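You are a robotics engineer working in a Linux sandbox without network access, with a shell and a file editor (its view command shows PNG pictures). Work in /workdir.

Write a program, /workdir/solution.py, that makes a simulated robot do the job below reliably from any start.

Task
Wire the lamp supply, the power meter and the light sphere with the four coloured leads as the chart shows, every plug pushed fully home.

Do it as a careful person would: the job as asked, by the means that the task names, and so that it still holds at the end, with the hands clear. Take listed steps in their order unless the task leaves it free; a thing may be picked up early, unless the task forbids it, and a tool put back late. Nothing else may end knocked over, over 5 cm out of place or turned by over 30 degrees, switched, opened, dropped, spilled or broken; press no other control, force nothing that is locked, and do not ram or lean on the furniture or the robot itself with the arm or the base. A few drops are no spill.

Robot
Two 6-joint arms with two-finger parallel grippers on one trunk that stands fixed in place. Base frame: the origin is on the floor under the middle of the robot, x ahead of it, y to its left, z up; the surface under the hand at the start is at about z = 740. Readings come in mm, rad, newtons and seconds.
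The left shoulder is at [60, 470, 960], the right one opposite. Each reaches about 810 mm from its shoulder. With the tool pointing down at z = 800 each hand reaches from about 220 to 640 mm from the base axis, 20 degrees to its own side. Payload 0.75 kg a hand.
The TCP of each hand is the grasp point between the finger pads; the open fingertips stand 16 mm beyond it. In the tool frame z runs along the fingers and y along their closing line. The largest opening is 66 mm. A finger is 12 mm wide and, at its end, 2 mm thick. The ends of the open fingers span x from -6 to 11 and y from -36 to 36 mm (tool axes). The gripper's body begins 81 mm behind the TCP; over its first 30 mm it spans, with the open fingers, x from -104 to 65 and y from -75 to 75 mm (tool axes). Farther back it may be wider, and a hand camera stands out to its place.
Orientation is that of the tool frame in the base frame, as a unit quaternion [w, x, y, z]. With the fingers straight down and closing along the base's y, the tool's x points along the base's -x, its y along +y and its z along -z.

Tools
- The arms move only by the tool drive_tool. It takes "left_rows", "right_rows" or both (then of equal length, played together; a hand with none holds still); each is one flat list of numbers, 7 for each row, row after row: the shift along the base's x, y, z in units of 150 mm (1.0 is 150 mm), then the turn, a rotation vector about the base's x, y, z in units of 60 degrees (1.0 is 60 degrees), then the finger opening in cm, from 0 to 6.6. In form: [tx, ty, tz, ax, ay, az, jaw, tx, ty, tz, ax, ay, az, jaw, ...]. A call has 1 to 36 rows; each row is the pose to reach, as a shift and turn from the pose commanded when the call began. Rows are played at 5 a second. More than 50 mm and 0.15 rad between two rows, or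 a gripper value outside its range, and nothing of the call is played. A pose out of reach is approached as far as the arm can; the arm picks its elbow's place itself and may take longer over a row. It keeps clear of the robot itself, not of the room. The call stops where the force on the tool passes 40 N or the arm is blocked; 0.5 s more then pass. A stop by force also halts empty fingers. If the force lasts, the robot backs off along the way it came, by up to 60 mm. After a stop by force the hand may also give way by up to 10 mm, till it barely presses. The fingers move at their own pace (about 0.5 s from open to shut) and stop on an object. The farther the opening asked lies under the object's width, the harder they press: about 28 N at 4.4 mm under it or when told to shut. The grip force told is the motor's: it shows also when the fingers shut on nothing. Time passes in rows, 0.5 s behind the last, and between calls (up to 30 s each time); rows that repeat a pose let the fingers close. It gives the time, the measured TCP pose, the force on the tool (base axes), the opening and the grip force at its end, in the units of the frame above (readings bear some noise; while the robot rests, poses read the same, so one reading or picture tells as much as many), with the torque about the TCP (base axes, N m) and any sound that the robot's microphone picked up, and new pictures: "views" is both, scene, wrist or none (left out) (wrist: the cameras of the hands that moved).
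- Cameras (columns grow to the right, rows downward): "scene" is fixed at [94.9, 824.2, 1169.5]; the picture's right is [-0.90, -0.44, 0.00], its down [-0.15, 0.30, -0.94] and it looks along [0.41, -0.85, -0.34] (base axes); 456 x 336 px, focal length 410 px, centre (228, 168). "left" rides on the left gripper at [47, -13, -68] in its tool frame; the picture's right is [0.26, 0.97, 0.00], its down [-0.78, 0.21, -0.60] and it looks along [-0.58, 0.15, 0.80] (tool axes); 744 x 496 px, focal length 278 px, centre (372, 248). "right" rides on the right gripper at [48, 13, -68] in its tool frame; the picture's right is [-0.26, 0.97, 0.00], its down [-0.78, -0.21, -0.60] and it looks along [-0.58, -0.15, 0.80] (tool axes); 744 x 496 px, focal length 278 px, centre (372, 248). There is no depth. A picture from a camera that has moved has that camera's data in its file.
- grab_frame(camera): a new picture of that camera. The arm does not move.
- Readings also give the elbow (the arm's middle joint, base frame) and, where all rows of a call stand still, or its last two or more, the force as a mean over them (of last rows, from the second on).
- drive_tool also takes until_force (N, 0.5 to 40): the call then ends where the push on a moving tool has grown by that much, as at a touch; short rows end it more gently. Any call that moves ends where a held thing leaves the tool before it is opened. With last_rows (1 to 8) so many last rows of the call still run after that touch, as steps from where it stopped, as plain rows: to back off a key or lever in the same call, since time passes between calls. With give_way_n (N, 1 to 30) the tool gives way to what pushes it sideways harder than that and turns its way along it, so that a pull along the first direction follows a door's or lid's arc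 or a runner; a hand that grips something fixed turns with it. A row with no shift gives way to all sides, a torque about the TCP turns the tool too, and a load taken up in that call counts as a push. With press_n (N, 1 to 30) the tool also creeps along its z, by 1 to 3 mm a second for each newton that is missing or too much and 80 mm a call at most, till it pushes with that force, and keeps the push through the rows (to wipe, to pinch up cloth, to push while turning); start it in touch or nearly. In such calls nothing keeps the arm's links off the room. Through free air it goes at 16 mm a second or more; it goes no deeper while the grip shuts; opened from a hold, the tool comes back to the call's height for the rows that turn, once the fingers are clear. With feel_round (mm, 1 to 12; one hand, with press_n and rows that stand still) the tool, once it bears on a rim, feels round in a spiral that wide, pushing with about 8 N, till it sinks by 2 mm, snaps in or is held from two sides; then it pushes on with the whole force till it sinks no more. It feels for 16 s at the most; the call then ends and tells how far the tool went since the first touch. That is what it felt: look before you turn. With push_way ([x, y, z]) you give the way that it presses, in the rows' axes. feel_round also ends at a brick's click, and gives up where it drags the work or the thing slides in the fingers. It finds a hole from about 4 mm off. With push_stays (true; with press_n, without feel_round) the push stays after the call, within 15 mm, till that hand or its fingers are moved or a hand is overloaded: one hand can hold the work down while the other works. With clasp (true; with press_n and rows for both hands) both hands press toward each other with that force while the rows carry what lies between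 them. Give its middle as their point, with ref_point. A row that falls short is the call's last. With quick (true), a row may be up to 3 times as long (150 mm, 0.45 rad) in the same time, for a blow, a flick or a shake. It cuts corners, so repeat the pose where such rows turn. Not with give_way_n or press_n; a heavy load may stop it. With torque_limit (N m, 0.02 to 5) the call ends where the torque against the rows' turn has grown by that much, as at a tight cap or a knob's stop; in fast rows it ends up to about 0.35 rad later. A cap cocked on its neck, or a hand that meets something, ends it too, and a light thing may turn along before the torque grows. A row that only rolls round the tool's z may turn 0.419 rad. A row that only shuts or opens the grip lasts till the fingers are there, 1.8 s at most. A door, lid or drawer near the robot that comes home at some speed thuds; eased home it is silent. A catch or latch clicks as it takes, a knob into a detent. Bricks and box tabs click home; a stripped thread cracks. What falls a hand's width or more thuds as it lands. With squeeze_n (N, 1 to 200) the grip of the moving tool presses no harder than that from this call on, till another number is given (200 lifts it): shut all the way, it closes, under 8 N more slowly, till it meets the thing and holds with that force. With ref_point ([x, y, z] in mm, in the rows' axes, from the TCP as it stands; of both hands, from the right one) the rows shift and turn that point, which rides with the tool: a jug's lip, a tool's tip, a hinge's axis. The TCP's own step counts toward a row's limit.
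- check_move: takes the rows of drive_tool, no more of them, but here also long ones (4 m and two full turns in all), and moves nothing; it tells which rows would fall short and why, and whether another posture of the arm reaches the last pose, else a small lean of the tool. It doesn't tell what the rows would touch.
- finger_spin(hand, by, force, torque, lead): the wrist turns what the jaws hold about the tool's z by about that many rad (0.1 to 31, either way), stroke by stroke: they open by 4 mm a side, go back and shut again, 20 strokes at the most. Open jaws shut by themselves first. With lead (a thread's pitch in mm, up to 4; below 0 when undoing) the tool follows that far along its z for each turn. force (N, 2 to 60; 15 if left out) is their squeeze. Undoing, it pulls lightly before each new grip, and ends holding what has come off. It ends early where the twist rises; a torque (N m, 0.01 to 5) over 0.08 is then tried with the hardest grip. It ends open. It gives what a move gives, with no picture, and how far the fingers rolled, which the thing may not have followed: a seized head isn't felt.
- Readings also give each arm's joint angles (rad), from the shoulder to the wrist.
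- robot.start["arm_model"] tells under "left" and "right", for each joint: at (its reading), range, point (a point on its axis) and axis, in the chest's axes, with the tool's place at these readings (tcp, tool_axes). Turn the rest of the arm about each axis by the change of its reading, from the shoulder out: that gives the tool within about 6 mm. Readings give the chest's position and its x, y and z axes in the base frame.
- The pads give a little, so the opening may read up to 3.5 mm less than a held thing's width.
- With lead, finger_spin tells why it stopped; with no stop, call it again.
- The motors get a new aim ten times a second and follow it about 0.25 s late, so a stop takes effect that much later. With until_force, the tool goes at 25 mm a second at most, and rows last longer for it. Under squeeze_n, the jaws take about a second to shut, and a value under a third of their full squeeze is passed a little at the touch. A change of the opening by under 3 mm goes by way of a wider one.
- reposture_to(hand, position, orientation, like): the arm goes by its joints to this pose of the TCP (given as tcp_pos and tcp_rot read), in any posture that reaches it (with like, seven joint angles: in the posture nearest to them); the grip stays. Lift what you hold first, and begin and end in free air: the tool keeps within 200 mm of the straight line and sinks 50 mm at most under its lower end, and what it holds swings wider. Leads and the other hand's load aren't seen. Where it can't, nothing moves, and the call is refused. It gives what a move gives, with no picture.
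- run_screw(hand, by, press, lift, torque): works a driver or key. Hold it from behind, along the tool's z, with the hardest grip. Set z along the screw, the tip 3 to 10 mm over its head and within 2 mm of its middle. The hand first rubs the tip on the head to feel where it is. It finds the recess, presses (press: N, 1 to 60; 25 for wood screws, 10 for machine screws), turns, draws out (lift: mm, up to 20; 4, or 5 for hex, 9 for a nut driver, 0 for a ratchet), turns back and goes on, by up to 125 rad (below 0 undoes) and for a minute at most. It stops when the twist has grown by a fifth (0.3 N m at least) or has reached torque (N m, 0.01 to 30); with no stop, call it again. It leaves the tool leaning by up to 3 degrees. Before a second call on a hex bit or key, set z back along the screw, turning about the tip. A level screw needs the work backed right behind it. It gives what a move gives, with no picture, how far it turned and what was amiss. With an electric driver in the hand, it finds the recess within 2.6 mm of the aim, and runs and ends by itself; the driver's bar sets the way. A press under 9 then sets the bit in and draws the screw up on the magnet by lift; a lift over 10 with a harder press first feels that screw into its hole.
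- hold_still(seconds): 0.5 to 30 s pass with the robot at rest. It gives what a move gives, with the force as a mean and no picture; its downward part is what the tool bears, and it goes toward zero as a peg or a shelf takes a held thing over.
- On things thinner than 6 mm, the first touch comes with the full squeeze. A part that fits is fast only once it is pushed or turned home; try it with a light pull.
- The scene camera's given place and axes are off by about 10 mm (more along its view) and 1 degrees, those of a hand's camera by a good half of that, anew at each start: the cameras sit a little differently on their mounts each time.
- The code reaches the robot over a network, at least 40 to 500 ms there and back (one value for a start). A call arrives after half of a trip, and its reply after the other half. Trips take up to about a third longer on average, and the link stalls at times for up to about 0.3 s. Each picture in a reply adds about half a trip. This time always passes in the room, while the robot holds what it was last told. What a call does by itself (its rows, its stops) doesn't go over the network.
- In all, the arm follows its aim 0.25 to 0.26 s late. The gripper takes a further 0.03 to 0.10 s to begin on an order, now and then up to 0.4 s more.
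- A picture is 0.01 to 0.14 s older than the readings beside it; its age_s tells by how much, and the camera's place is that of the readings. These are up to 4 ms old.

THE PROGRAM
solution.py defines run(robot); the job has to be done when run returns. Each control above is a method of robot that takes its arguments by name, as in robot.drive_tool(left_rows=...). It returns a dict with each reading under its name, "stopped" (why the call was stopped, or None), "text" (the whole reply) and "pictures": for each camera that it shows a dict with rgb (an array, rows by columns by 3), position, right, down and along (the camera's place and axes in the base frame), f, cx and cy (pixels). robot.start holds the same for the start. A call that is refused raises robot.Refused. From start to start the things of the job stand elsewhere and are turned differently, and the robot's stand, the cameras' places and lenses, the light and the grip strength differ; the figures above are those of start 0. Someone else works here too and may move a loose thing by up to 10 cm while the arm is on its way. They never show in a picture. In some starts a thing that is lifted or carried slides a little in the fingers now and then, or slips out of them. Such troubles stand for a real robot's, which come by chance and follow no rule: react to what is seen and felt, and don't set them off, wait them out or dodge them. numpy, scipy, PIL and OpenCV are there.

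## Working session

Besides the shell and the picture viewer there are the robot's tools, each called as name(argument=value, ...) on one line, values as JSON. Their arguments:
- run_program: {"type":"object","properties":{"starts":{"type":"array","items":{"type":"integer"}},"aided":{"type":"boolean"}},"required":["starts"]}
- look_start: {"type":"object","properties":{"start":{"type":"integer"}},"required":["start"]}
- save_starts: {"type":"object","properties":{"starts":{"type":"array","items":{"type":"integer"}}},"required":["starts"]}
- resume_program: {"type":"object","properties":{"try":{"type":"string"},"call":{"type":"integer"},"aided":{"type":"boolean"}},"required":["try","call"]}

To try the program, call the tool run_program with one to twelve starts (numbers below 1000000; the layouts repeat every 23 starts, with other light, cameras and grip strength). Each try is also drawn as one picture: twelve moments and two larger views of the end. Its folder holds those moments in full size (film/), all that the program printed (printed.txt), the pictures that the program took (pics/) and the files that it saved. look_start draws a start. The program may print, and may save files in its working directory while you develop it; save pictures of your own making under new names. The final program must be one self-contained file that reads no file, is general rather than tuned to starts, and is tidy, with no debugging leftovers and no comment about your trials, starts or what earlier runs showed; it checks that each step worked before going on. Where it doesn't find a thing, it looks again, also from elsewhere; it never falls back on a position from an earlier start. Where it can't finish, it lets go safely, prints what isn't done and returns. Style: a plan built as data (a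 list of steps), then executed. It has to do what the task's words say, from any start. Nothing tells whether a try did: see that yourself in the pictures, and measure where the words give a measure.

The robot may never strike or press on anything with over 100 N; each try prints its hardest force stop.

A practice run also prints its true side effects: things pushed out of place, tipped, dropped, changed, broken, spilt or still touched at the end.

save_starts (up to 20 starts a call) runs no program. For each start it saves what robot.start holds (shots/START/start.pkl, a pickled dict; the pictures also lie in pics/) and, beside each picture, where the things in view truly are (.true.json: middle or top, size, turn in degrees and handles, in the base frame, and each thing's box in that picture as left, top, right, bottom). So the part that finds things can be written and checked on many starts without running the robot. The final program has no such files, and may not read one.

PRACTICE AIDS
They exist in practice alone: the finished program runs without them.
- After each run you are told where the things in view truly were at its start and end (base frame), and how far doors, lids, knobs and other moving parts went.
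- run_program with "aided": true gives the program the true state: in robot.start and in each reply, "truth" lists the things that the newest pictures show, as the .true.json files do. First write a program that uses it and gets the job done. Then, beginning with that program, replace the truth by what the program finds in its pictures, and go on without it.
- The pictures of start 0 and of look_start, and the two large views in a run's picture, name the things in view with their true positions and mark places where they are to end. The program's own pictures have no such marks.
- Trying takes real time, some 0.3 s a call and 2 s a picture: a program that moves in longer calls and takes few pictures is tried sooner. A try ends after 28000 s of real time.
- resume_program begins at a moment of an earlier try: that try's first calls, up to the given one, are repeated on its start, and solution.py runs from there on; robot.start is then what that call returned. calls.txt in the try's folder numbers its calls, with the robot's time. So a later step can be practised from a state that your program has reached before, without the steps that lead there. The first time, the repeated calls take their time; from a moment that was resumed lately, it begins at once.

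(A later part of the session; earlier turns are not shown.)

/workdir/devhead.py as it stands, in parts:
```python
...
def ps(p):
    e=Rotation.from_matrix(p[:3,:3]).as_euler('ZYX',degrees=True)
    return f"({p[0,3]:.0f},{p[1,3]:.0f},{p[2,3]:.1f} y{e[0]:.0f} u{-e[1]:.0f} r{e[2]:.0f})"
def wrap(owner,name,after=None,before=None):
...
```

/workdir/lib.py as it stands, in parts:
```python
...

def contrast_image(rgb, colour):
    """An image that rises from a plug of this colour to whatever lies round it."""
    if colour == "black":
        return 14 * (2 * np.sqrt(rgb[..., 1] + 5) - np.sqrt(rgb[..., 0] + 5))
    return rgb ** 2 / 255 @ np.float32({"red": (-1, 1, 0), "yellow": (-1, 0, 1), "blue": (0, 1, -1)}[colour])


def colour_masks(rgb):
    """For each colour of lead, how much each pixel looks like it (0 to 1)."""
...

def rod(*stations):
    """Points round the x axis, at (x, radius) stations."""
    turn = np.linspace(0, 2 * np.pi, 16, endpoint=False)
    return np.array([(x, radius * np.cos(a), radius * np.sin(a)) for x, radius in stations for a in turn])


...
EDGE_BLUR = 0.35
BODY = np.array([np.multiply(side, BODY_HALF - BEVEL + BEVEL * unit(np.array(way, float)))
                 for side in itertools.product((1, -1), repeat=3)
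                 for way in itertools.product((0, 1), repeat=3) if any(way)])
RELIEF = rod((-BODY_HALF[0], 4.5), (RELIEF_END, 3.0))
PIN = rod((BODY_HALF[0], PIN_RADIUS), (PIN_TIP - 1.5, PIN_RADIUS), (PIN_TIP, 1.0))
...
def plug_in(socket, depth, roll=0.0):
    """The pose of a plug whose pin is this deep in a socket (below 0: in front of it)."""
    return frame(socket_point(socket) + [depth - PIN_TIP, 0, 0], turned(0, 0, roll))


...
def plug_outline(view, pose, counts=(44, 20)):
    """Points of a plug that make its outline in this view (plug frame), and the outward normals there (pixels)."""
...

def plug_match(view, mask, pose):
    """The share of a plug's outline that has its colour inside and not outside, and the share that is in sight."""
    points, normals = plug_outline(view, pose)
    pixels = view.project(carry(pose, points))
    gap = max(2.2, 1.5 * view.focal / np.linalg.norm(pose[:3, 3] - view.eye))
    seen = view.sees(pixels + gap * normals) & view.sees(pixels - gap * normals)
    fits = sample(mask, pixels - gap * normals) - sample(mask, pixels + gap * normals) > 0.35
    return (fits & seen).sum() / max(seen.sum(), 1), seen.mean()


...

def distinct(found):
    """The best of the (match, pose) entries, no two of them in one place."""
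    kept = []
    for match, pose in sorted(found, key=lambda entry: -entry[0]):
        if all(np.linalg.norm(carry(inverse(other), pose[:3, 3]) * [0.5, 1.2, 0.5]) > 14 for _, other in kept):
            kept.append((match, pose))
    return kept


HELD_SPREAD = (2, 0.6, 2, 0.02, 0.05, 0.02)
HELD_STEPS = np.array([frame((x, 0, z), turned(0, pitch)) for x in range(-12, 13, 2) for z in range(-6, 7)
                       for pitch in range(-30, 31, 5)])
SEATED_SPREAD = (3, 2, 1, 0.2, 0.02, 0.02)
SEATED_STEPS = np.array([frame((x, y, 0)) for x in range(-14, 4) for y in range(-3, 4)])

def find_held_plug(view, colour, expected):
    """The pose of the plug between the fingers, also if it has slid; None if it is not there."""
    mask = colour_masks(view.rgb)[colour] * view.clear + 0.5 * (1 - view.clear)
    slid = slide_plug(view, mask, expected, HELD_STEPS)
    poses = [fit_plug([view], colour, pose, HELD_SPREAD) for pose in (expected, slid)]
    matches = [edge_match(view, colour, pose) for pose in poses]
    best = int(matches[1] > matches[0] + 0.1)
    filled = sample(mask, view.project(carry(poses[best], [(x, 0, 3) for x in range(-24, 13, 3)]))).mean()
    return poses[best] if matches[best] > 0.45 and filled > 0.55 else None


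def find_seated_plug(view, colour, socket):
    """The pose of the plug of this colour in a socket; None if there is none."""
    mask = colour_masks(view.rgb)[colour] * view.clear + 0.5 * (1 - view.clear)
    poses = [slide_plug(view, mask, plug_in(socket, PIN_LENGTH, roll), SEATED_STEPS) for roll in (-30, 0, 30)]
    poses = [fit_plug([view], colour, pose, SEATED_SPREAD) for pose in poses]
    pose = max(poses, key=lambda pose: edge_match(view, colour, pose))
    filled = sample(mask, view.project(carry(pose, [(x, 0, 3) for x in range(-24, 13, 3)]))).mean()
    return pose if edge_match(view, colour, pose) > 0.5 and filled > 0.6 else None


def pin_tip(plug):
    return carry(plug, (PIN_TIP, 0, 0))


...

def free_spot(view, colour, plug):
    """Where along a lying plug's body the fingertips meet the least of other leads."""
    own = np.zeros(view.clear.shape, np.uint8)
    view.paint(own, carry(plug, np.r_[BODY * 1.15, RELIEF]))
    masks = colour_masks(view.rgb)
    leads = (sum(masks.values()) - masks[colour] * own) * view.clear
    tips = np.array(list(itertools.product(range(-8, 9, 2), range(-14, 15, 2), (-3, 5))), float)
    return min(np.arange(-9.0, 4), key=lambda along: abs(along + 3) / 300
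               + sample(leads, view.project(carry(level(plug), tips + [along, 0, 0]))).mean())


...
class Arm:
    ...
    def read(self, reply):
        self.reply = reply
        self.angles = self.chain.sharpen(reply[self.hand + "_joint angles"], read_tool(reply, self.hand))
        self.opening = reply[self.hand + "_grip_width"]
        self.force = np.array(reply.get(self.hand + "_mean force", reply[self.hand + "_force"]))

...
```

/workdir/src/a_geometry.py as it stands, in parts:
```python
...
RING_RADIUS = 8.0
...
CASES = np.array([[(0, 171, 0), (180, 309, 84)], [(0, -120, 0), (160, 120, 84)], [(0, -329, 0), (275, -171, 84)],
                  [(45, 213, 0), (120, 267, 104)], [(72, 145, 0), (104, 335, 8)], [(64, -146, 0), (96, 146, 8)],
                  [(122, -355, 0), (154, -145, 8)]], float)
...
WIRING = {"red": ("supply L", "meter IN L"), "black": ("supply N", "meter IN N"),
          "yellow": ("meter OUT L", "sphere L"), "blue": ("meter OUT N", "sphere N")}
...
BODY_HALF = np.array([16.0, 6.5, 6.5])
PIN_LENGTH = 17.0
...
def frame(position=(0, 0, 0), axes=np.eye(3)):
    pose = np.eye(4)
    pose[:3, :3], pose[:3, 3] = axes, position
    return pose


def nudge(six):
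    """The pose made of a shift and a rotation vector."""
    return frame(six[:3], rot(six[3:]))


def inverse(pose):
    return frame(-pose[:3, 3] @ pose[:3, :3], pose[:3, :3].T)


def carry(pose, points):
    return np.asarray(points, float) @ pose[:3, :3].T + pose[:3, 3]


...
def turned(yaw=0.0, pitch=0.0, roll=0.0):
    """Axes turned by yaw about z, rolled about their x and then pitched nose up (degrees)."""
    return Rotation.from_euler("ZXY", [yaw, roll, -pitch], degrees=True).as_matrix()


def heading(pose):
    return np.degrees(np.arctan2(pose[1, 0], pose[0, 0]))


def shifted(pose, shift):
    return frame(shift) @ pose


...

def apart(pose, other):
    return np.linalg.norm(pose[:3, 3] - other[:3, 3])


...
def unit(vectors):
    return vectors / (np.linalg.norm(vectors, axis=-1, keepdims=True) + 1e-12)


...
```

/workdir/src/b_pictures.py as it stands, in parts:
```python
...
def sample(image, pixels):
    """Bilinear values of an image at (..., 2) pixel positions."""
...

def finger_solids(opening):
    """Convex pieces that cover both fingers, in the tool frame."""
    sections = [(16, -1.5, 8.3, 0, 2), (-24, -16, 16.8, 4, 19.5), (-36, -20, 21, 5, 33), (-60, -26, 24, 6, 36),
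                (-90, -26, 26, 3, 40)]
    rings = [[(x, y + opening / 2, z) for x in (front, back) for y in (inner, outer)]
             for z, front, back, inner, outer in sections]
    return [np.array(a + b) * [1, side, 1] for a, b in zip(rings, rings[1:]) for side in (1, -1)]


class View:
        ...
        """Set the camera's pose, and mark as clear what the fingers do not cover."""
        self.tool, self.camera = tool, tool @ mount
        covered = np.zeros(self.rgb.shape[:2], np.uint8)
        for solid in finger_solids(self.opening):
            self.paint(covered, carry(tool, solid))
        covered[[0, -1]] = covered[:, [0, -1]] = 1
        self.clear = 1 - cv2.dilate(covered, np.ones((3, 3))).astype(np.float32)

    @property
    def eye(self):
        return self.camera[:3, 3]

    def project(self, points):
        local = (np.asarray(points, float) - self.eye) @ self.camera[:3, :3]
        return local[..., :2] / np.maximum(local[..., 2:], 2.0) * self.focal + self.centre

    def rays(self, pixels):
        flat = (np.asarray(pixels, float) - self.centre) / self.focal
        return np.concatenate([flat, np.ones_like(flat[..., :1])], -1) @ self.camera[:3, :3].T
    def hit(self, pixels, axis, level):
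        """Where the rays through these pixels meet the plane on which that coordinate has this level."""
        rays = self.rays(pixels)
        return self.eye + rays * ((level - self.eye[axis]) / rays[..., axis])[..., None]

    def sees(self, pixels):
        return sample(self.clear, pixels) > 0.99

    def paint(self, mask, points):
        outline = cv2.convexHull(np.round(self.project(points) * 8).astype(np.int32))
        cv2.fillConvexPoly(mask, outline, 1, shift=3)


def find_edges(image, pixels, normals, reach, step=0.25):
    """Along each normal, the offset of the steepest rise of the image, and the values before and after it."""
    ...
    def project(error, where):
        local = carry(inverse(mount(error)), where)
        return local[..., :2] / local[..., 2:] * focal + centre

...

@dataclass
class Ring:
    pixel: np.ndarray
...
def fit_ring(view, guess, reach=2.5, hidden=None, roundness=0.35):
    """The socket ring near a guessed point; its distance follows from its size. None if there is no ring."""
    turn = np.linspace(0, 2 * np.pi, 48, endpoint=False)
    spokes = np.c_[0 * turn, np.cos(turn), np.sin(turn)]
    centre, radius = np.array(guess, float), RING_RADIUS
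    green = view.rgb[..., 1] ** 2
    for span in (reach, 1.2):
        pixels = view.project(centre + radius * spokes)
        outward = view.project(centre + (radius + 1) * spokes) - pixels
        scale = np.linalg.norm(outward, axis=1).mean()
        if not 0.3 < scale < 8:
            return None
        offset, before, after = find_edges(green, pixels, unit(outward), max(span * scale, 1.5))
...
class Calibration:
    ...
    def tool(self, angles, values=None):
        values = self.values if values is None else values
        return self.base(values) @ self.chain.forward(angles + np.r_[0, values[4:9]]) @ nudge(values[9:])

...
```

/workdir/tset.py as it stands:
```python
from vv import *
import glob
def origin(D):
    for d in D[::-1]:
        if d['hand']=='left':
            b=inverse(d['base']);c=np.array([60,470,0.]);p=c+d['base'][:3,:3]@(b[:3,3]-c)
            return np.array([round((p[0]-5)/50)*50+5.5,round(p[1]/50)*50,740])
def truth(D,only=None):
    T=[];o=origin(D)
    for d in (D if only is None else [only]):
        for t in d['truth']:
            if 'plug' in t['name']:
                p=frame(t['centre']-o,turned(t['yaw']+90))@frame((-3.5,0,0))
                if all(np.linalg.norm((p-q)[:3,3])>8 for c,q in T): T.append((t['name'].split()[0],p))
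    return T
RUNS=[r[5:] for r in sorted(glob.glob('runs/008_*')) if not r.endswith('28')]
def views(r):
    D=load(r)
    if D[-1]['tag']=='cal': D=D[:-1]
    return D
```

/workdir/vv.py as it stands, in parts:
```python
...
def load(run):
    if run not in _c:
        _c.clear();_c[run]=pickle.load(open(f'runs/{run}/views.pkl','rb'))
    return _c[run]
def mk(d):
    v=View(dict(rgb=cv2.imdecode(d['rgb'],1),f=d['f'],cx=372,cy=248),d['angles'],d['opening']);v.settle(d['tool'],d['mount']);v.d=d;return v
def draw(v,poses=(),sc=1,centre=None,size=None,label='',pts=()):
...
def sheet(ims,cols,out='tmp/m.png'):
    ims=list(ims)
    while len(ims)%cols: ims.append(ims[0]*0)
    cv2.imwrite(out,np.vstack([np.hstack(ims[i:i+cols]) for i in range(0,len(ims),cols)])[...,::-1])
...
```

View /workdir/tmp/m.png

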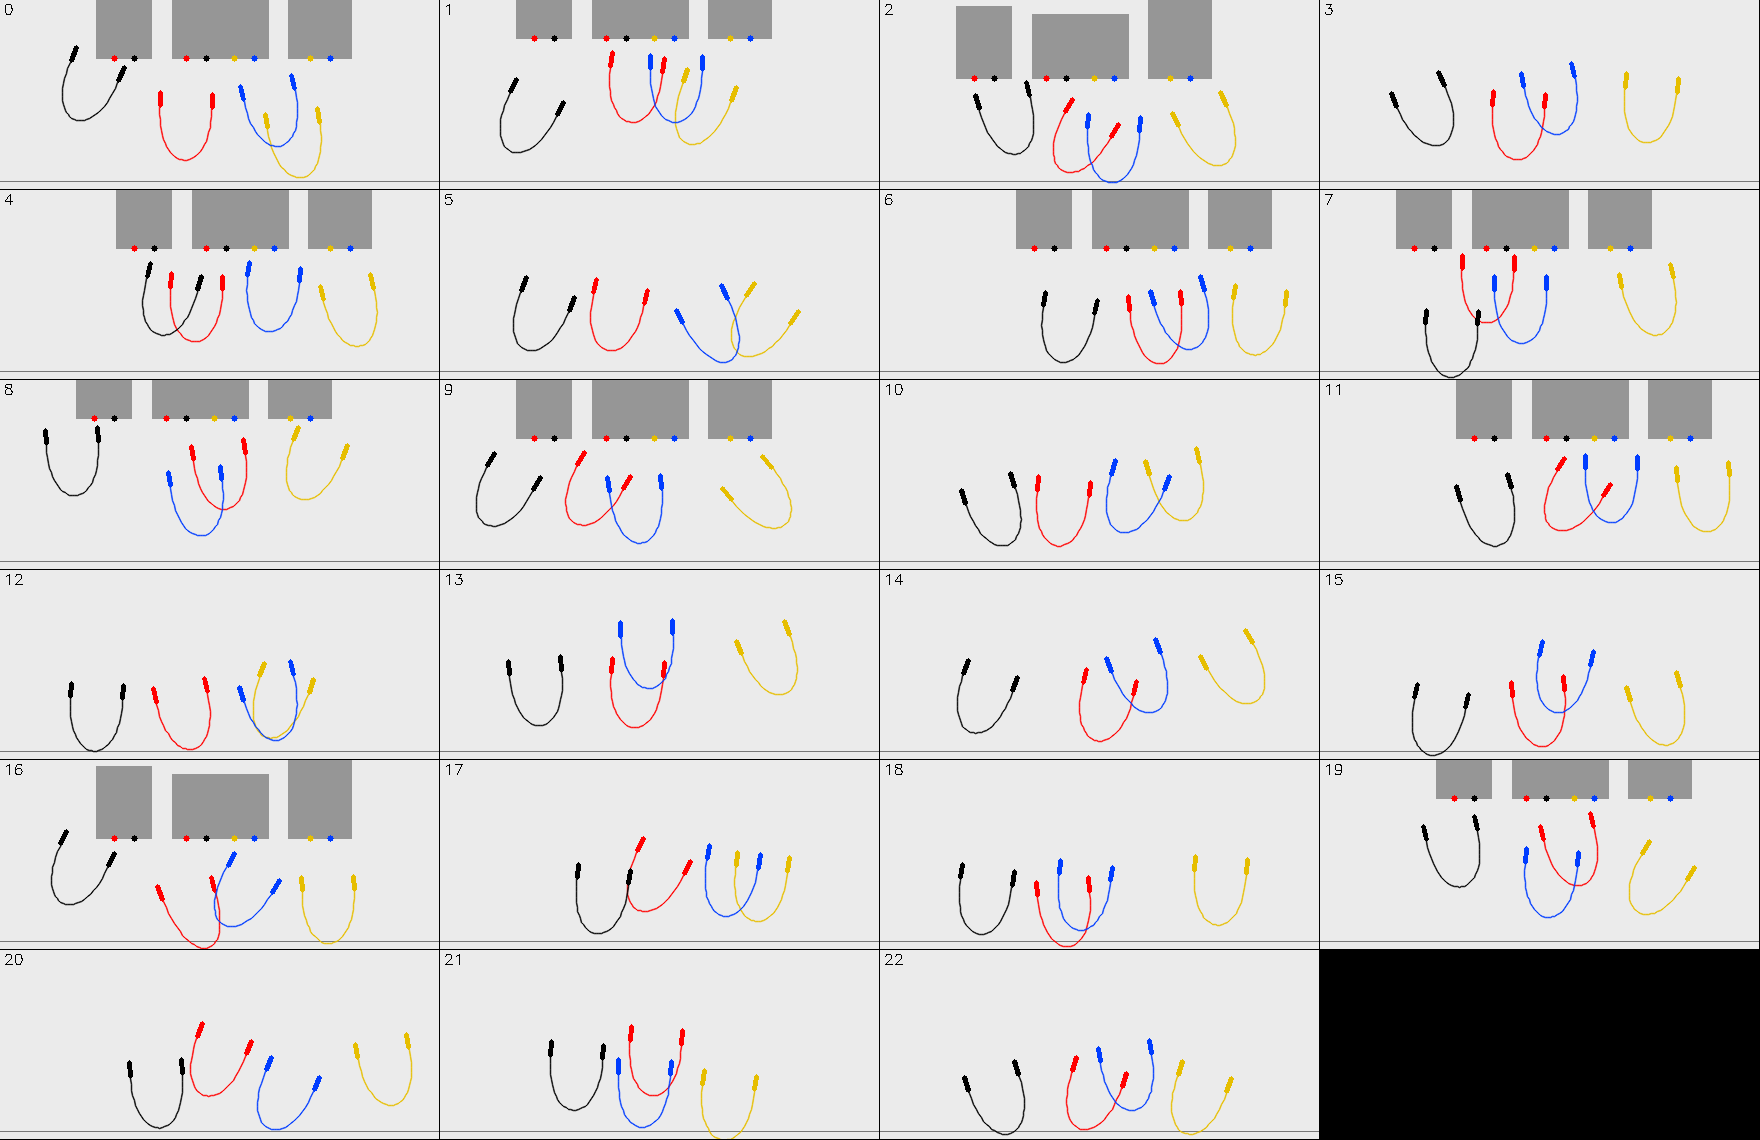

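```bash
cd /workdir && cp -r src src_009
python3 - <<'E'
import re
p='src/b_pictures.py';s=open(p).read()
s=s.replace('''    @property
    def eye(self):
''','''    @functools.cached_property
    def masks(self):
        return colour_masks(self.rgb)

    @functools.cached_property
    def contrasts(self):
        return {colour: contrast_image(self.rgb, colour) for colour in WIRING}

    @property
    def eye(self):
''')
s=s.replace('''    turn = np.linspace(0, 2 * np.pi, 48, endpoint=False)
    spokes = np.c_[0 * turn, np.cos(turn), np.sin(turn)]
''','').replace('spokes','SPOKES')
s=s.replace('''@dataclass
class Ring:''','''SPOKES = np.array([(0, np.cos(turn), np.sin(turn)) for turn in np.linspace(0, 2 * np.pi, 48, endpoint=False)])


@dataclass
class Ring:''')
q='src/c_plugs.py';t=open(q).read()
a=t.index('def contrast_image');b=t.index('def rod(')
s=s.replace('def finger_solids(',t[a:b]+'def finger_solids(');t=t[:a]+t[b:]
open(p,'w').write(s)
a=t.index('def plug_match');b=t.index('def distinct(')
t=t[:a]+'''def evidence(view, colour, sight, unknown):
    """How much each pixel speaks for a lead of this colour. What is out of sight or under another lead is unknown."""
    hidden = np.maximum(1 - sight, np.max([mask for other, mask in view.masks.items() if other != colour], 0))
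    return np.maximum(view.masks[colour] * sight, unknown * hidden)


def in_sight(view, colour, pixels, normals):
    """Which points of a plug's outline are hidden neither by a finger nor by another lead."""
    others = sum(sample(mask, pixels - 2 * normals) for other, mask in view.masks.items() if other != colour)
    return view.sees(pixels + 2 * normals) & view.sees(pixels - normals) & (others < 0.5)


def colour_match(view, colour, pose):
    """The share of a plug's outline that has its colour inside and not outside, and the share that is in sight."""
    points, normals = plug_outline(view, pose)
    pixels = view.project(carry(pose, points))
    gap = max(2.2, 1.5 * view.focal / np.linalg.norm(pose[:3, 3] - view.eye)) * normals
    seen = in_sight(view, colour, pixels, gap / 2)
    fits = sample(view.masks[colour], pixels - gap) - sample(view.masks[colour], pixels + gap) > 0.35
    return (fits & seen).sum() / max(seen.sum(), 1), seen.mean()


def edge_match(view, colour, pose):
    """The share of a plug's outline in sight that lies on an edge of the picture."""
    points, normals = plug_outline(view, pose)
    pixels = view.project(carry(pose, points))
    offset, before, after = find_edges(view.contrasts[colour], pixels, normals, 3)
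    seen = in_sight(view, colour, pixels, normals)
    return (seen & (np.abs(offset + EDGE_BLUR) < 1.2) & (after - before > 10)).sum() / max(seen.sum(), 12)


def filled(view, known, pose):
    """How much a plug's back shows the lead's colour."""
    return sample(known, view.project(carry(pose, [(x, y, 3) for x in range(-24, 13, 3) for y in (-2, 2)]))).mean()


def fit_plug(view, colour, pose, spread):
    """Lay a plug's outline on the edges in a picture. The spread is how far it may leave the given pose."""
    error = np.zeros(6)
    for reach in (2.0, 1.2, 1.0):
        now = pose @ nudge(error)
        scale = view.focal / np.linalg.norm(now[:3, 3] - view.eye)
        points, normals = plug_outline(view, now)
        pixels = view.project(carry(now, points))
        offset, before, after = find_edges(view.contrasts[colour], pixels, normals, max(reach * scale, 1.5))
        good = in_sight(view, colour, pixels + normals * offset[:, None], normals) & (after - before > 10)
        weight = good / 0.7 / np.sqrt(1 + (offset / max(0.4 * reach * scale, 0.7)) ** 4)
        slopes = [((view.project(carry(pose @ nudge(error + step), points)) - pixels) * normals).sum(1) / 1e-4
                  for step in np.eye(6) * 1e-4]
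        rows = np.vstack([np.diag(1 / np.array(spread)), np.transpose(slopes) * weight[:, None]])
        error += np.linalg.lstsq(rows, np.r_[-error / spread, (offset + EDGE_BLUR) * weight], rcond=None)[0]
    return pose @ nudge(error)


def slide_plug(view, known, pose, steps):
    """Of the given small steps from a pose, the one that best lays the plug's outline round its colour."""
    points, normals = plug_outline(view, pose)
    pixels = view.project(np.einsum("nij,kj->nki", pose[:3] @ steps, np.c_[points, np.ones(len(points))]))
    normals = normals * max(1.2, view.focal / np.linalg.norm(pose[:3, 3] - view.eye))
    contrast = sum(sample(known, pixels - gap * normals) - sample(known, pixels + gap * normals) for gap in (1, 2.2))
    return pose @ steps[contrast.mean(1).argmax()]


# How a plug may rest, on the table or across another lead: the height of its middle and its pitch.
RESTS = [(6.5, 0), (9, -8), (10, 10), (12, -14), (14, 0), (15, 20), (18, -26), (21, 0), (21, 32)]
LYING_STEPS = np.array([frame((x, y, 0), turned(yaw)) for x in range(-14, 15, 2) for y in range(-4, 5)
                        for yaw in range(-12, 13, 4)])
LYING_SPREAD = (6, 6, 1.5, 0.15, 0.05, 0.3)
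TRIALS = np.array([frame(axes=turned(yaw)) @ frame((x, y, 0)) for yaw in range(0, 360, 10)
                   for x in range(-12, 13, 3) for y in (-4, -2, 0, 2, 4)])
INSIDE = [(x, y, 0) for x in (-13, -6, 0, 6, 10, 13) for y in (-4.5, 4.5)] + [(x, 0, 0) for x in range(-45, -17, 4)]
OUTSIDE = ([(x, y, 0) for x in range(-12, 13, 8) for y in (-11, 11)] + [(x, y, 0) for x in (19, 23) for y in (-5, 5)]
           + [(x, y, 0) for x in (-20, -25) for y in (-8, 8)] + [(x, 0, 0) for x in (36, 40, 44)])
TRIAL_INSIDE, TRIAL_OUTSIDE = (np.array([carry(trial, points) for trial in TRIALS]) for points in (INSIDE, OUTSIDE))


def locate_plug(view, colour, known, guess):
    """The pose of the loose plug near a guess. Only from nearby can it be told how the plug rests."""
    starts = [upright(guess)]
    if np.linalg.norm(guess[:3, 3] - view.eye) < 190:
        starts += [frame(view.hit(view.project(guess[:3, 3]), 2, height), turned(heading(guess), pitch))
                   @ frame(axes=turned(0, 0, roll)) for roll in (0, -25, 25) for height, pitch in RESTS]
    best = (-np.inf, guess)
    for start in starts:
        pose = fit_plug(view, colour, slide_plug(view, known, start, LYING_STEPS), LYING_SPREAD)
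        score = edge_match(view, colour, pose) - abs(pose[2, 3] - BODY_HALF[2]) / 120
        best = max(best, (score, pose), key=lambda entry: entry[0])
        if best[0] > 0.85:
            break
    return best[1]


def track_plug(view, colour, guess):
    """The pose of a loose plug that is still about where it was, or None."""
    known = evidence(view, colour, view.clear, 0.4)
    pose = locate_plug(view, colour, known, guess)
    match, seen = colour_match(view, colour, pose)
    return pose if match + edge_match(view, colour, pose) > 1.25 and seen > 0.35 else None


def cable_share(view, known, pose, side):
    """How much cable of the plug's colour leaves its rear (side -1) or lies before its pin (side 1)."""
    fan = [[(side * x, slope * (x - 27), 0) for x in range(36, 52, 3)] for slope in np.linspace(-0.5, 0.5, 11)]
    return sample(known, view.project(carry(pose, fan))).mean(1).max()


def table_in_sight(view, boxes):
    """1 where neither a finger nor one of the boxes hides the table."""
    covered = np.zeros(view.clear.shape, np.uint8)
    for low, high in boxes:
        corners = np.array(list(itertools.product(*np.linspace(low, high, 6).T)))
        corners = corners[(corners - view.eye) @ view.camera[:3, 2] > 10]
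        if len(corners):
            view.paint(covered, corners)
    return view.clear * (1 - covered)


def find_plugs(view, colour, sight):
    """Plugs of one colour that lie on the table: [(match, pose)]."""
    grid = np.stack(np.meshgrid(np.arange(-380.0, 120), np.arange(-400.0, 400) + view.eye[1], [BODY_HALF[2]],
                                indexing="ij"), -1)[:, :, 0]
    known = evidence(view, colour, sight, 0.3)
    flat = sample(known, view.project(grid)) > 0.5
    depth = cv2.GaussianBlur(cv2.distanceTransform(flat.astype(np.uint8), cv2.DIST_L2, 5), (0, 0), 2.5)
    peaks = (depth == cv2.dilate(depth, np.ones((15, 15)))) & (depth > 3.8) & (depth < 18)
    found = []
    for seed in grid[peaks]:
        if unit(view.eye - seed)[2] < 0.35 or abs(seed[1]) > 600:
            continue
        outside = np.minimum(*(sample(known, view.project(seed + TRIAL_OUTSIDE + [0, 0, z])) for z in (-5, 5)))
        scores = sample(known, view.project(seed + TRIAL_INSIDE)).mean(1) - outside.mean(1)
        backward = TRIALS[:, :3, 0] @ TRIALS[scores.argmax(), :3, 0] < 0
        for best in (scores.argmax(), (scores * backward).argmax()):
            if scores[best] > max(0.5, scores.max() - 0.2):
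                pose = locate_plug(view, colour, known, shifted(TRIALS[best], seed))
                match, seen = colour_match(view, colour, pose)
                tail = cable_share(view, known, pose, -1) - cable_share(view, known, pose, 1)
                whole = seen > 0.7 and view.sees(view.project(carry(pose, [(-40, 0, 0), (22, 0, 0)]))).all()
                if match > 0.55 and seen > 0.55:
                    found.append((match * (0.8 + 0.2 * tail) * (1 if whole and tail > 0 else 0.6), pose))
    return distinct(found)


'''+t[b:]
a=t.index('def find_held_plug');b=t.index('def pin_tip(')
t=t[:a]+'''def find_held_plug(view, colour, expected):
    """The pose of the plug between the fingers, also if it has slid; None if it is not there."""
    known = evidence(view, colour, view.clear, 0.5)
    slid = slide_plug(view, known, expected, HELD_STEPS)
    poses = [fit_plug(view, colour, pose, HELD_SPREAD) for pose in (expected, slid)]
    matches = [edge_match(view, colour, pose) for pose in poses]
    best = int(matches[1] > matches[0] + 0.1)
    return poses[best] if matches[best] > 0.45 and filled(view, known, poses[best]) > 0.55 else None


def find_seated_plug(view, colour, socket):
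    """The pose of the plug of this colour in a socket; None if there is none."""
    known = evidence(view, colour, view.clear, 0.5)
    poses = [slide_plug(view, known, plug_in(socket, PIN_LENGTH, roll), SEATED_STEPS) for roll in (-30, 0, 30)]
    poses = [fit_plug(view, colour, pose, SEATED_SPREAD) for pose in poses]
    pose = max(poses, key=lambda pose: edge_match(view, colour, pose))
    sure = edge_match(view, colour, pose) > 0.6 and filled(view, known, pose) > 0.6
    return pose if sure and 4 < pin_tip(pose)[0] < PIN_LENGTH + 2.5 else None


'''+t[b:]
a=t.index('def free_spot(')
t=t[:a]+'''def plug_cover(view, plug):
    """1 where a plug covers the picture."""
    cover = np.zeros(view.clear.shape, np.uint8)
    for solid in (BODY, RELIEF, PIN):
        view.paint(cover, carry(plug, solid))
    return cv2.dilate(cover, np.ones((5, 5)))


def free_spot(view, colour, plug):
    """Where along a lying plug's body the fingertips meet the least of other leads."""
    leads = (sum(view.masks.values()) - view.masks[colour] * plug_cover(view, plug)) * view.clear
    tips = np.array(list(itertools.product(range(-8, 9, 2), range(-14, 15, 2), (-3, 5))), float)
    return min(np.arange(-9.0, 4), key=lambda along: abs(along + 3) / 300
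               + sample(leads, view.project(carry(upright(plug), tips + [along, 0, 0]))).mean())


def best_peek(view, held, tool, hole):
    """The small step aside from a pose that lets the camera best see a socket past the fingers and the held plug."""
    free = view.clear * (1 - plug_cover(view, view.tool @ held))

    def shown(aside):
        ring = carry(view.tool @ inverse(shifted(tool, aside)), hole + (RING_RADIUS + 2) * SPOKES)
        return sample(free, view.project(ring)).mean() - np.linalg.norm(aside) / 50

    return np.array(max(itertools.product([0], range(-16, 17, 2), range(-16, 1, 2)), key=shown), float)


def find_hole(view, expected, plug, reach):
    """The middle of the socket in front of a held plug; the expected place if too little of its ring shows."""
    ring = fit_ring(view, expected, reach, plug_cover(view, plug))
    return view.hit(ring.pixel, 0, 0.0) if ring and ring.share > 0.35 else expected


'''
open(q,'w').write(t)
p='src/a_geometry.py';s=open(p).read()
s=s.replace('''def apart(''','''def pitch_of(pose):
    return np.degrees(np.arcsin(pose[2, 0]))


def upright(pose):
    """The pose without its roll."""
    return frame(pose[:3, 3], turned(heading(pose), pitch_of(pose)))


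def apart(''')
open(p,'w').write(s)
E
cat > build.sh <<'E'
#!/bin/bash
# build.sh [dev parts]: src -> lib.py and solution.py (no argument: the final program)
cd /workdir
cat src/*.py > lib.py
cat lib.py "$@" > solution.py
python3 -m py_compile solution.py
E
./build.sh devhead.py; cat t_plug.py
```

```text
from tset import *
import time
from multiprocessing import Pool
cv2.setNumThreads(1)
CS=sys.argv[1:] or COLOURS
def one(r):
    D=views(r);T=truth(D);E=[];bad=[];RR=[]
    for k,d in enumerate(D):
        v=mk(d);M=colour_masks(v.rgb)
        for c in CS:
            F=find_plugs(v,c,M[c])
            for q,p in F:
                x=min([x for cc,x in T if cc==c],key=lambda x:np.linalg.norm((p-x)[:3,3]));e=difference(x,p)*[1,1,1,57,57,57]
                if np.linalg.norm(e[:3])>10 or np.linalg.norm(e[4:])>15: bad.append(('F',c,q,draw(v,[p],1.3,v.project(p[:3,3]),(190,190),f'{r[-2:]}/{k} {c} {q:.2f}')))
                else:
                    E.append((c,d['tag'][:5]=='hover' and np.linalg.norm((p-v.tool)[:3,3])<60,np.r_[e,q*10]))
            for cc,x in T:
                if cc==c and v.sees(v.project(carry(x,np.r_[BODY,RELIEF]*1.2))).all() and unit(v.eye-x[:3,3])[2]>0.45 and abs(x[1,3]-v.eye[1])<380 and not any(np.linalg.norm((p-x)[:3,3])<10 for q,p in F): bad.append(('M',c,0,draw(v,[],1.3,v.project(x[:3,3]),(190,190),f'{r[-2:]}/{k} MISS {c}')))
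    return E,bad
if __name__=='__main__':
    t0=time.time();R=Pool(2).map(one,RUNS);E=sum([r[0] for r in R],[]);B=sum([r[1] for r in R],[])
    for c in CS:
        for near in(False,True):
            A=np.array([e for cc,n,e in E if cc==c and n==near]);print(c,near,len(A),A.mean(0),A.std(0),np.percentile(A[:,6],[0,5]))
        print('   false',sorted(round(float(b[2]),2) for b in B if b[0]=='F' and b[1]==c),'miss',sum(b[0]=='M' and b[1]==c for b in B))
    sheet([b[3] for b in B][:40],8);print(time.time()-t0)
```

```bash
cd /workdir && python3 - <<'E'
s=open('t_plug.py').read()
s=s.replace('or COLOURS','or list(WIRING)').replace('M=colour_masks(v.rgb)','S=table_in_sight(v,CASES)').replace('M[c])','S)').replace("v.sees(v.project(carry(x,np.r_[BODY,RELIEF]*1.2))).all()","(sample(S,v.project(carry(x,np.r_[BODY,RELIEF]*1.2)))>.99).all()")
s=s.replace("sheet([b[3] for b in B][:40],8)","sheet([b[3] for b in B if b[0]=='M' or b[2]>0.55][:24],8,'tmp/m2.png')")
open('t_plug.py','w').write(s)
E
cat > t1.py <<'E'
from vv import *
import time
def ps(p):
    e=Rotation.from_matrix(p[:3,:3]).as_euler('ZYX',degrees=True)
    return f"({p[0,3]:.0f},{p[1,3]:.0f},{p[2,3]:.1f} y{e[0]:.0f} u{-e[1]:.0f} r{e[2]:.0f})"
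if __name__=='__main__':
  D=load('009_start32');o=np.array([505.5,50,740]);ims=[]
  for c,ids in (('blue',(31,32)),('blue',(34,35)),('blue',(37,)),('yellow',(38,)),('red',(43,44)),('red',(47,48,49)),('red',(55,56,57)),('blue',(104,105)),('yellow',(125,126)),('yellow',(129,))):
    p=None
    for i in ids:
        v=mk(D[i]);t0=time.time()
        T=[t for t in D[i]['truth'] if t['name']==c+' plug'];t=min(T,key=lambda t:np.linalg.norm(t['centre']-o-v.tool[:3,3]))
        tp=frame(t['centre']-o,turned(t['yaw']+90))@frame((-3.5,0,0))
        F=[(q,x) for q,x in find_plugs(v,c,table_in_sight(v,CASES)) if apart(x,tp)<30]
        p=track_plug(v,c,frame(tp[:3,3]*[1,1,0]+[3,-3,6.5],tp[:3,:3]) if p is None else p)
        print(i,c,'true',ps(tp),t['tilt'],'found',[(round(q,2),ps(x)) for q,x in F],'track',p is not None and (ps(p),np.round([edge_match(v,c,p),*colour_match(v,c,p)],2).tolist()),'%.1fs'%(time.time()-t0))
        ims.append(draw(v,[] if p is None else [p],1.3,v.project(tp[:3,3]),(230,260),str(i)))
  sheet(ims,7)
E
python3 t1.py; python3 t_plug.py
```

```text
31 blue true (-129,25,10.0 y88 u-0 r0) 81 found [(np.float64(1.0), '(-127,30,8.2 y84 u-4 r-32)')] track ('(-127,30,8.1 y84 u-4 r-32)', [0.88, 1.0, 1.0]) 0.3s
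32 blue true (-130,25,12.0 y89 u-0 r0) 84 found [(np.float64(1.0), '(-128,27,12.4 y86 u-4 r-36)')] track ('(-128,27,12.5 y86 u-4 r-35)', [0.85, 1.0, 0.9]) 0.5s
34 blue true (-130,20,10.0 y90 u-0 r0) 82 found [(np.float64(1.0), '(-130,22,11.1 y86 u-8 r-28)')] track ('(-130,25,8.8 y86 u-4 r-33)', [0.83, 1.0, 1.0]) 0.5s
35 blue true (-130,24,15.0 y93 u-0 r0) 86 found [(np.float64(1.0), '(-129,25,15.2 y91 u-1 r-36)')] track ('(-129,27,14.0 y92 u0 r-38)', [0.77, 1.0, 0.88]) 0.7s
37 blue true (-138,17,17.0 y91 u-0 r0) 91 found [(np.float64(1.0), '(-137,18,17.2 y94 u3 r33)')] track ('(-137,19,16.6 y94 u4 r35)', [0.93, 1.0, 1.0]) 1.0s
38 yellow true (-60,-292,6.0 y-55 u-0 r0) 90 found [] track ('(-59,-292,6.6 y-54 u-1 r2)', [0.97, 1.0, 0.71]) 0.0s
43 red true (-125,-15,6.0 y-43 u-0 r0) 90 found [(np.float64(1.0), '(-123,-15,6.3 y-43 u-0 r-0)')] track ('(-123,-15,6.3 y-43 u-0 r-0)', [0.81, 1.0, 0.74]) 0.5s
44 red true (-115,-11,6.0 y-48 u-0 r0) 90 found [(np.float64(0.42), '(-106,-18,5.4 y-40 u-11 r-7)')] track False 0.8s
47 red true (-115,-11,7.0 y-47 u-0 r0) 91 found [(np.float64(0.88), '(-111,-12,5.7 y-47 u0 r6)')] track ('(-110,-13,6.0 y-47 u-7 r7)', [0.8, 1.0, 1.0]) 0.8s
48 red true (-115,-11,7.0 y-47 u-0 r0) 91 found [(np.float64(0.77), '(-109,-14,6.3 y-46 u0 r23)')] track ('(-110,-13,5.3 y-48 u3 r3)', [0.65, 0.97, 0.81]) 1.2s
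49 red true (-115,-11,7.0 y-47 u-0 r0) 91 found [(np.float64(0.5), '(-111,-12,5.6 y-48 u3 r2)')] track ('(-111,-12,5.5 y-48 u3 r1)', [0.66, 0.97, 0.71]) 1.2s
55 red true (-129,12,6.0 y-44 u-0 r0) 90 found [(np.float64(1.0), '(-128,13,7.5 y-43 u-3 r3)')] track ('(-126,11,4.5 y-45 u3 r-8)', [0.73, 1.0, 1.0]) 0.5s
56 red true (-129,12,6.0 y-44 u-0 r0) 90 found [(np.float64(0.91), '(-127,12,5.8 y-44 u2 r-3)')] track ('(-129,13,7.6 y-42 u-3 r-1)', [0.6, 0.93, 0.98]) 0.5s
57 red true (-129,12,6.0 y-44 u-0 r0) 90 found [(np.float64(0.89), '(-126,12,5.7 y-44 u1 r-3)')] track ('(-127,13,6.5 y-44 u0 r-0)', [0.66, 0.93, 1.0]) 0.8s
104 blue true (-163,10,7.0 y35 u-0 r0) 90 found [(np.float64(1.0), '(-158,9,7.0 y118 u0 r1)')] track False 0.3s
105 blue true (-160,16,6.0 y68 u-0 r0) 90 found [(np.float64(0.6), '(-157,18,6.7 y115 u0 r-1)')] track False 0.3s
125 yellow true (-65,-274,6.0 y-44 u-0 r0) 90 found [(np.float64(0.88), '(-69,-270,11.0 y-45 u-7 r-2)')] track ('(-65,-274,12.0 y-41 u-24 r8)', [0.82, 0.83, 0.64]) 0.7s
126 yellow true (-65,-274,6.0 y-44 u-0 r0) 90 found [(np.float64(1.0), '(-64,-274,5.9 y-44 u-0 r1)')] track ('(-64,-274,5.9 y-44 u0 r1)', [0.88, 1.0, 0.85]) 0.1s
129 yellow true (-79,-265,6.0 y-36 u-0 r0) 90 found [] track ('(-84,-260,11.6 y-38 u-8 r-4)', [0.9, 0.93, 0.68]) 0.1s
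red False 175 [ 0.7  0.1  0.6 -0.2  0.3  0.1  8.4] [0.9 0.8 0.7 3.8 1.2 1.1 2.1] [4.5 5.2]
red True 21 [ 0.9 -0.2  0.4 -0.4  1.1  0.2  7.8] [1.1 0.6 1.3 3.8 2.5 0.5 2.1] [4.9 5. ]
   false [0.29, 0.31, 0.31, 0.31, 0.33, 0.36, 0.39, 0.4, 0.44, 0.56] miss 0
black False 165 [-0.   0.   0.7 -0.1  0.1  0.8  8. ] [1.5 1.1 0.6 4.5 1.1 1.9 1.9] [2.8 4.4]
black True 21 [1.  0.2 0.  4.  0.4 0.4 6.8] [0.8 0.5 0.8 3.5 2.8 0.5 2. ] [4.4 4.4]
   false [0.28, 0.29, 0.33, 0.39, 0.41, 0.42, 0.42, 0.47, 0.47, 0.49, 0.58, 0.62, 0.63, 0.65, 0.67, 0.71, 0.76, 0.77] miss 2
yellow False 113 [ 1.  -0.3  0.6  2.2  0.1  0.   8.4] [0.9 1.  0.5 2.9 0.9 1.6 2.2] [4.  4.9]
yellow True 18 [ 0.8  0.4  1.1 -0.2  0.8 -0.1  7.8] [0.7 0.7 1.1 1.5 1.2 0.4 2.1] [5.  5.1]
   false [0.35, 0.42] miss 1
blue False 175 [ 0.9 -0.1  0.4  0.3  0.4 -0.3  8.3] [0.8 0.9 0.6 3.1 0.8 1.5 2.1] [4.  5.1]
blue True 20 [ 1.3  0.1  0.3 -0.4  0.7 -0.1  8.2] [0.8 0.6 0.8 2.2 2.  0.5 2. ] [5.1 5.2]
   false [0.26, 0.32, 0.41, 0.42, 0.43, 0.45, 0.49, 0.56, 0.82, 0.86] miss 0
60.800739765167236
```

View /workdir/tmp/m.png

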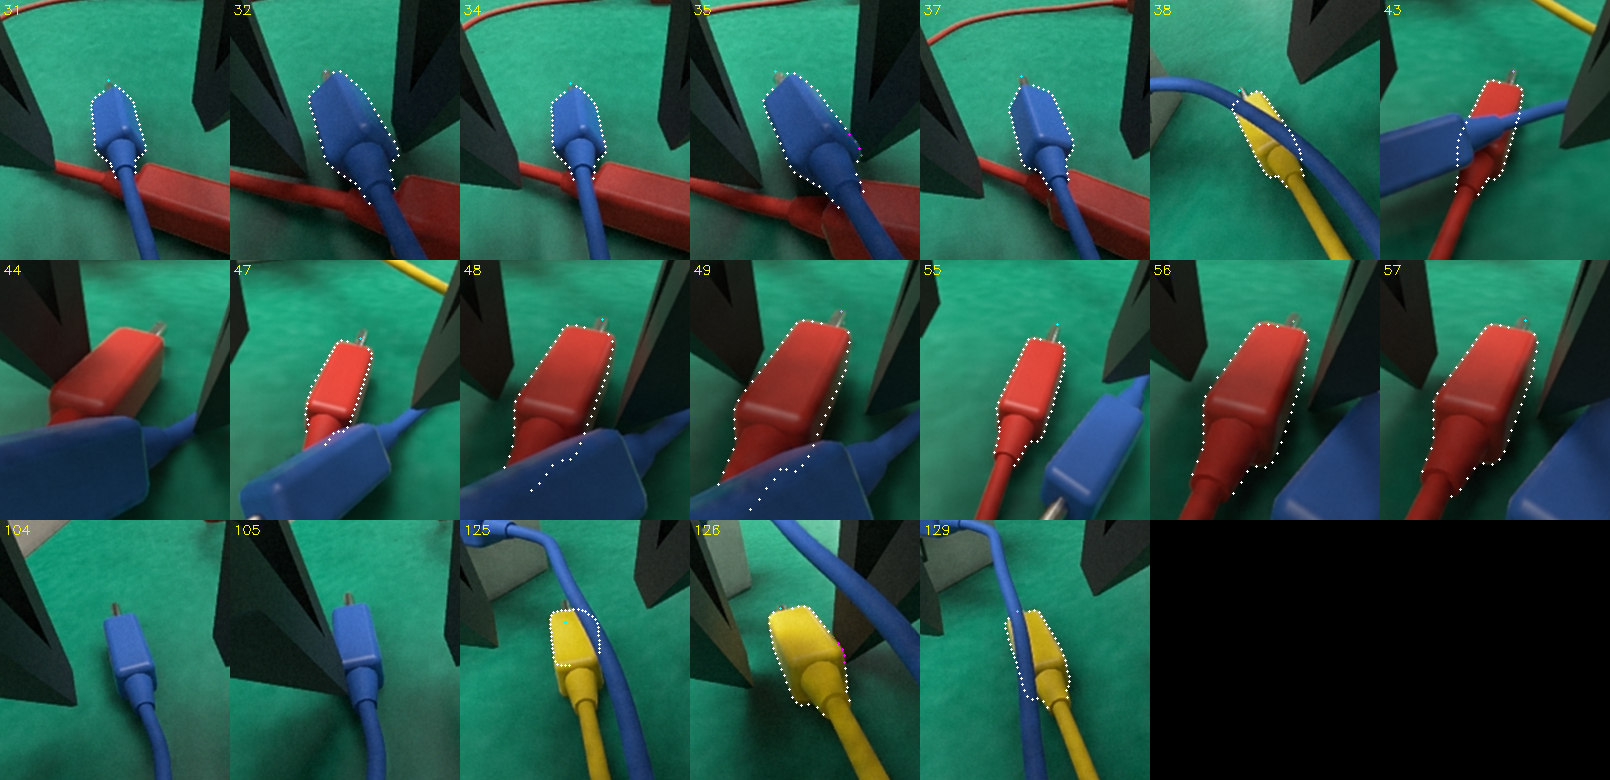

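```bash
cd /workdir && python3 - <<'E'
from vv import *
D=load('009_start32');ims=[]
for i,c in ((55,'red'),(56,'red'),(48,'red'),(125,'yellow'),(32,'blue'),(62,'black')):
    v=mk(D[i]);u=v.project(carry(v.tool,(0,0,14) if i not in (55,125) else (-8,0,45))).astype(int)
    crop=lambda im:cv2.resize(im[u[1]-80:u[1]+70,u[0]-65:u[0]+65][::-1,::-1],None,fx=2,fy=2,interpolation=cv2.INTER_NEAREST)
    g=lambda a:np.repeat(np.clip(a,0,255).astype(np.uint8)[...,None],3,2)
    w=np.float32({"red": (-1, 1, 0), "yellow": (-1, 0, 1), "blue": (0, 1, -1),'black':(-1,1,0)}[c])
    ims.append(np.vstack([crop(np.clip(v.rgb*1.5,0,255).astype(np.uint8)),crop(g(128+2*v.contrasts[c] if c!='black' else v.contrasts[c])),crop(g(128+250*(v.rgb@w)/(v.rgb@abs(w)+30)))]))
sheet(ims,6)
E
```

```text
(no output)
```

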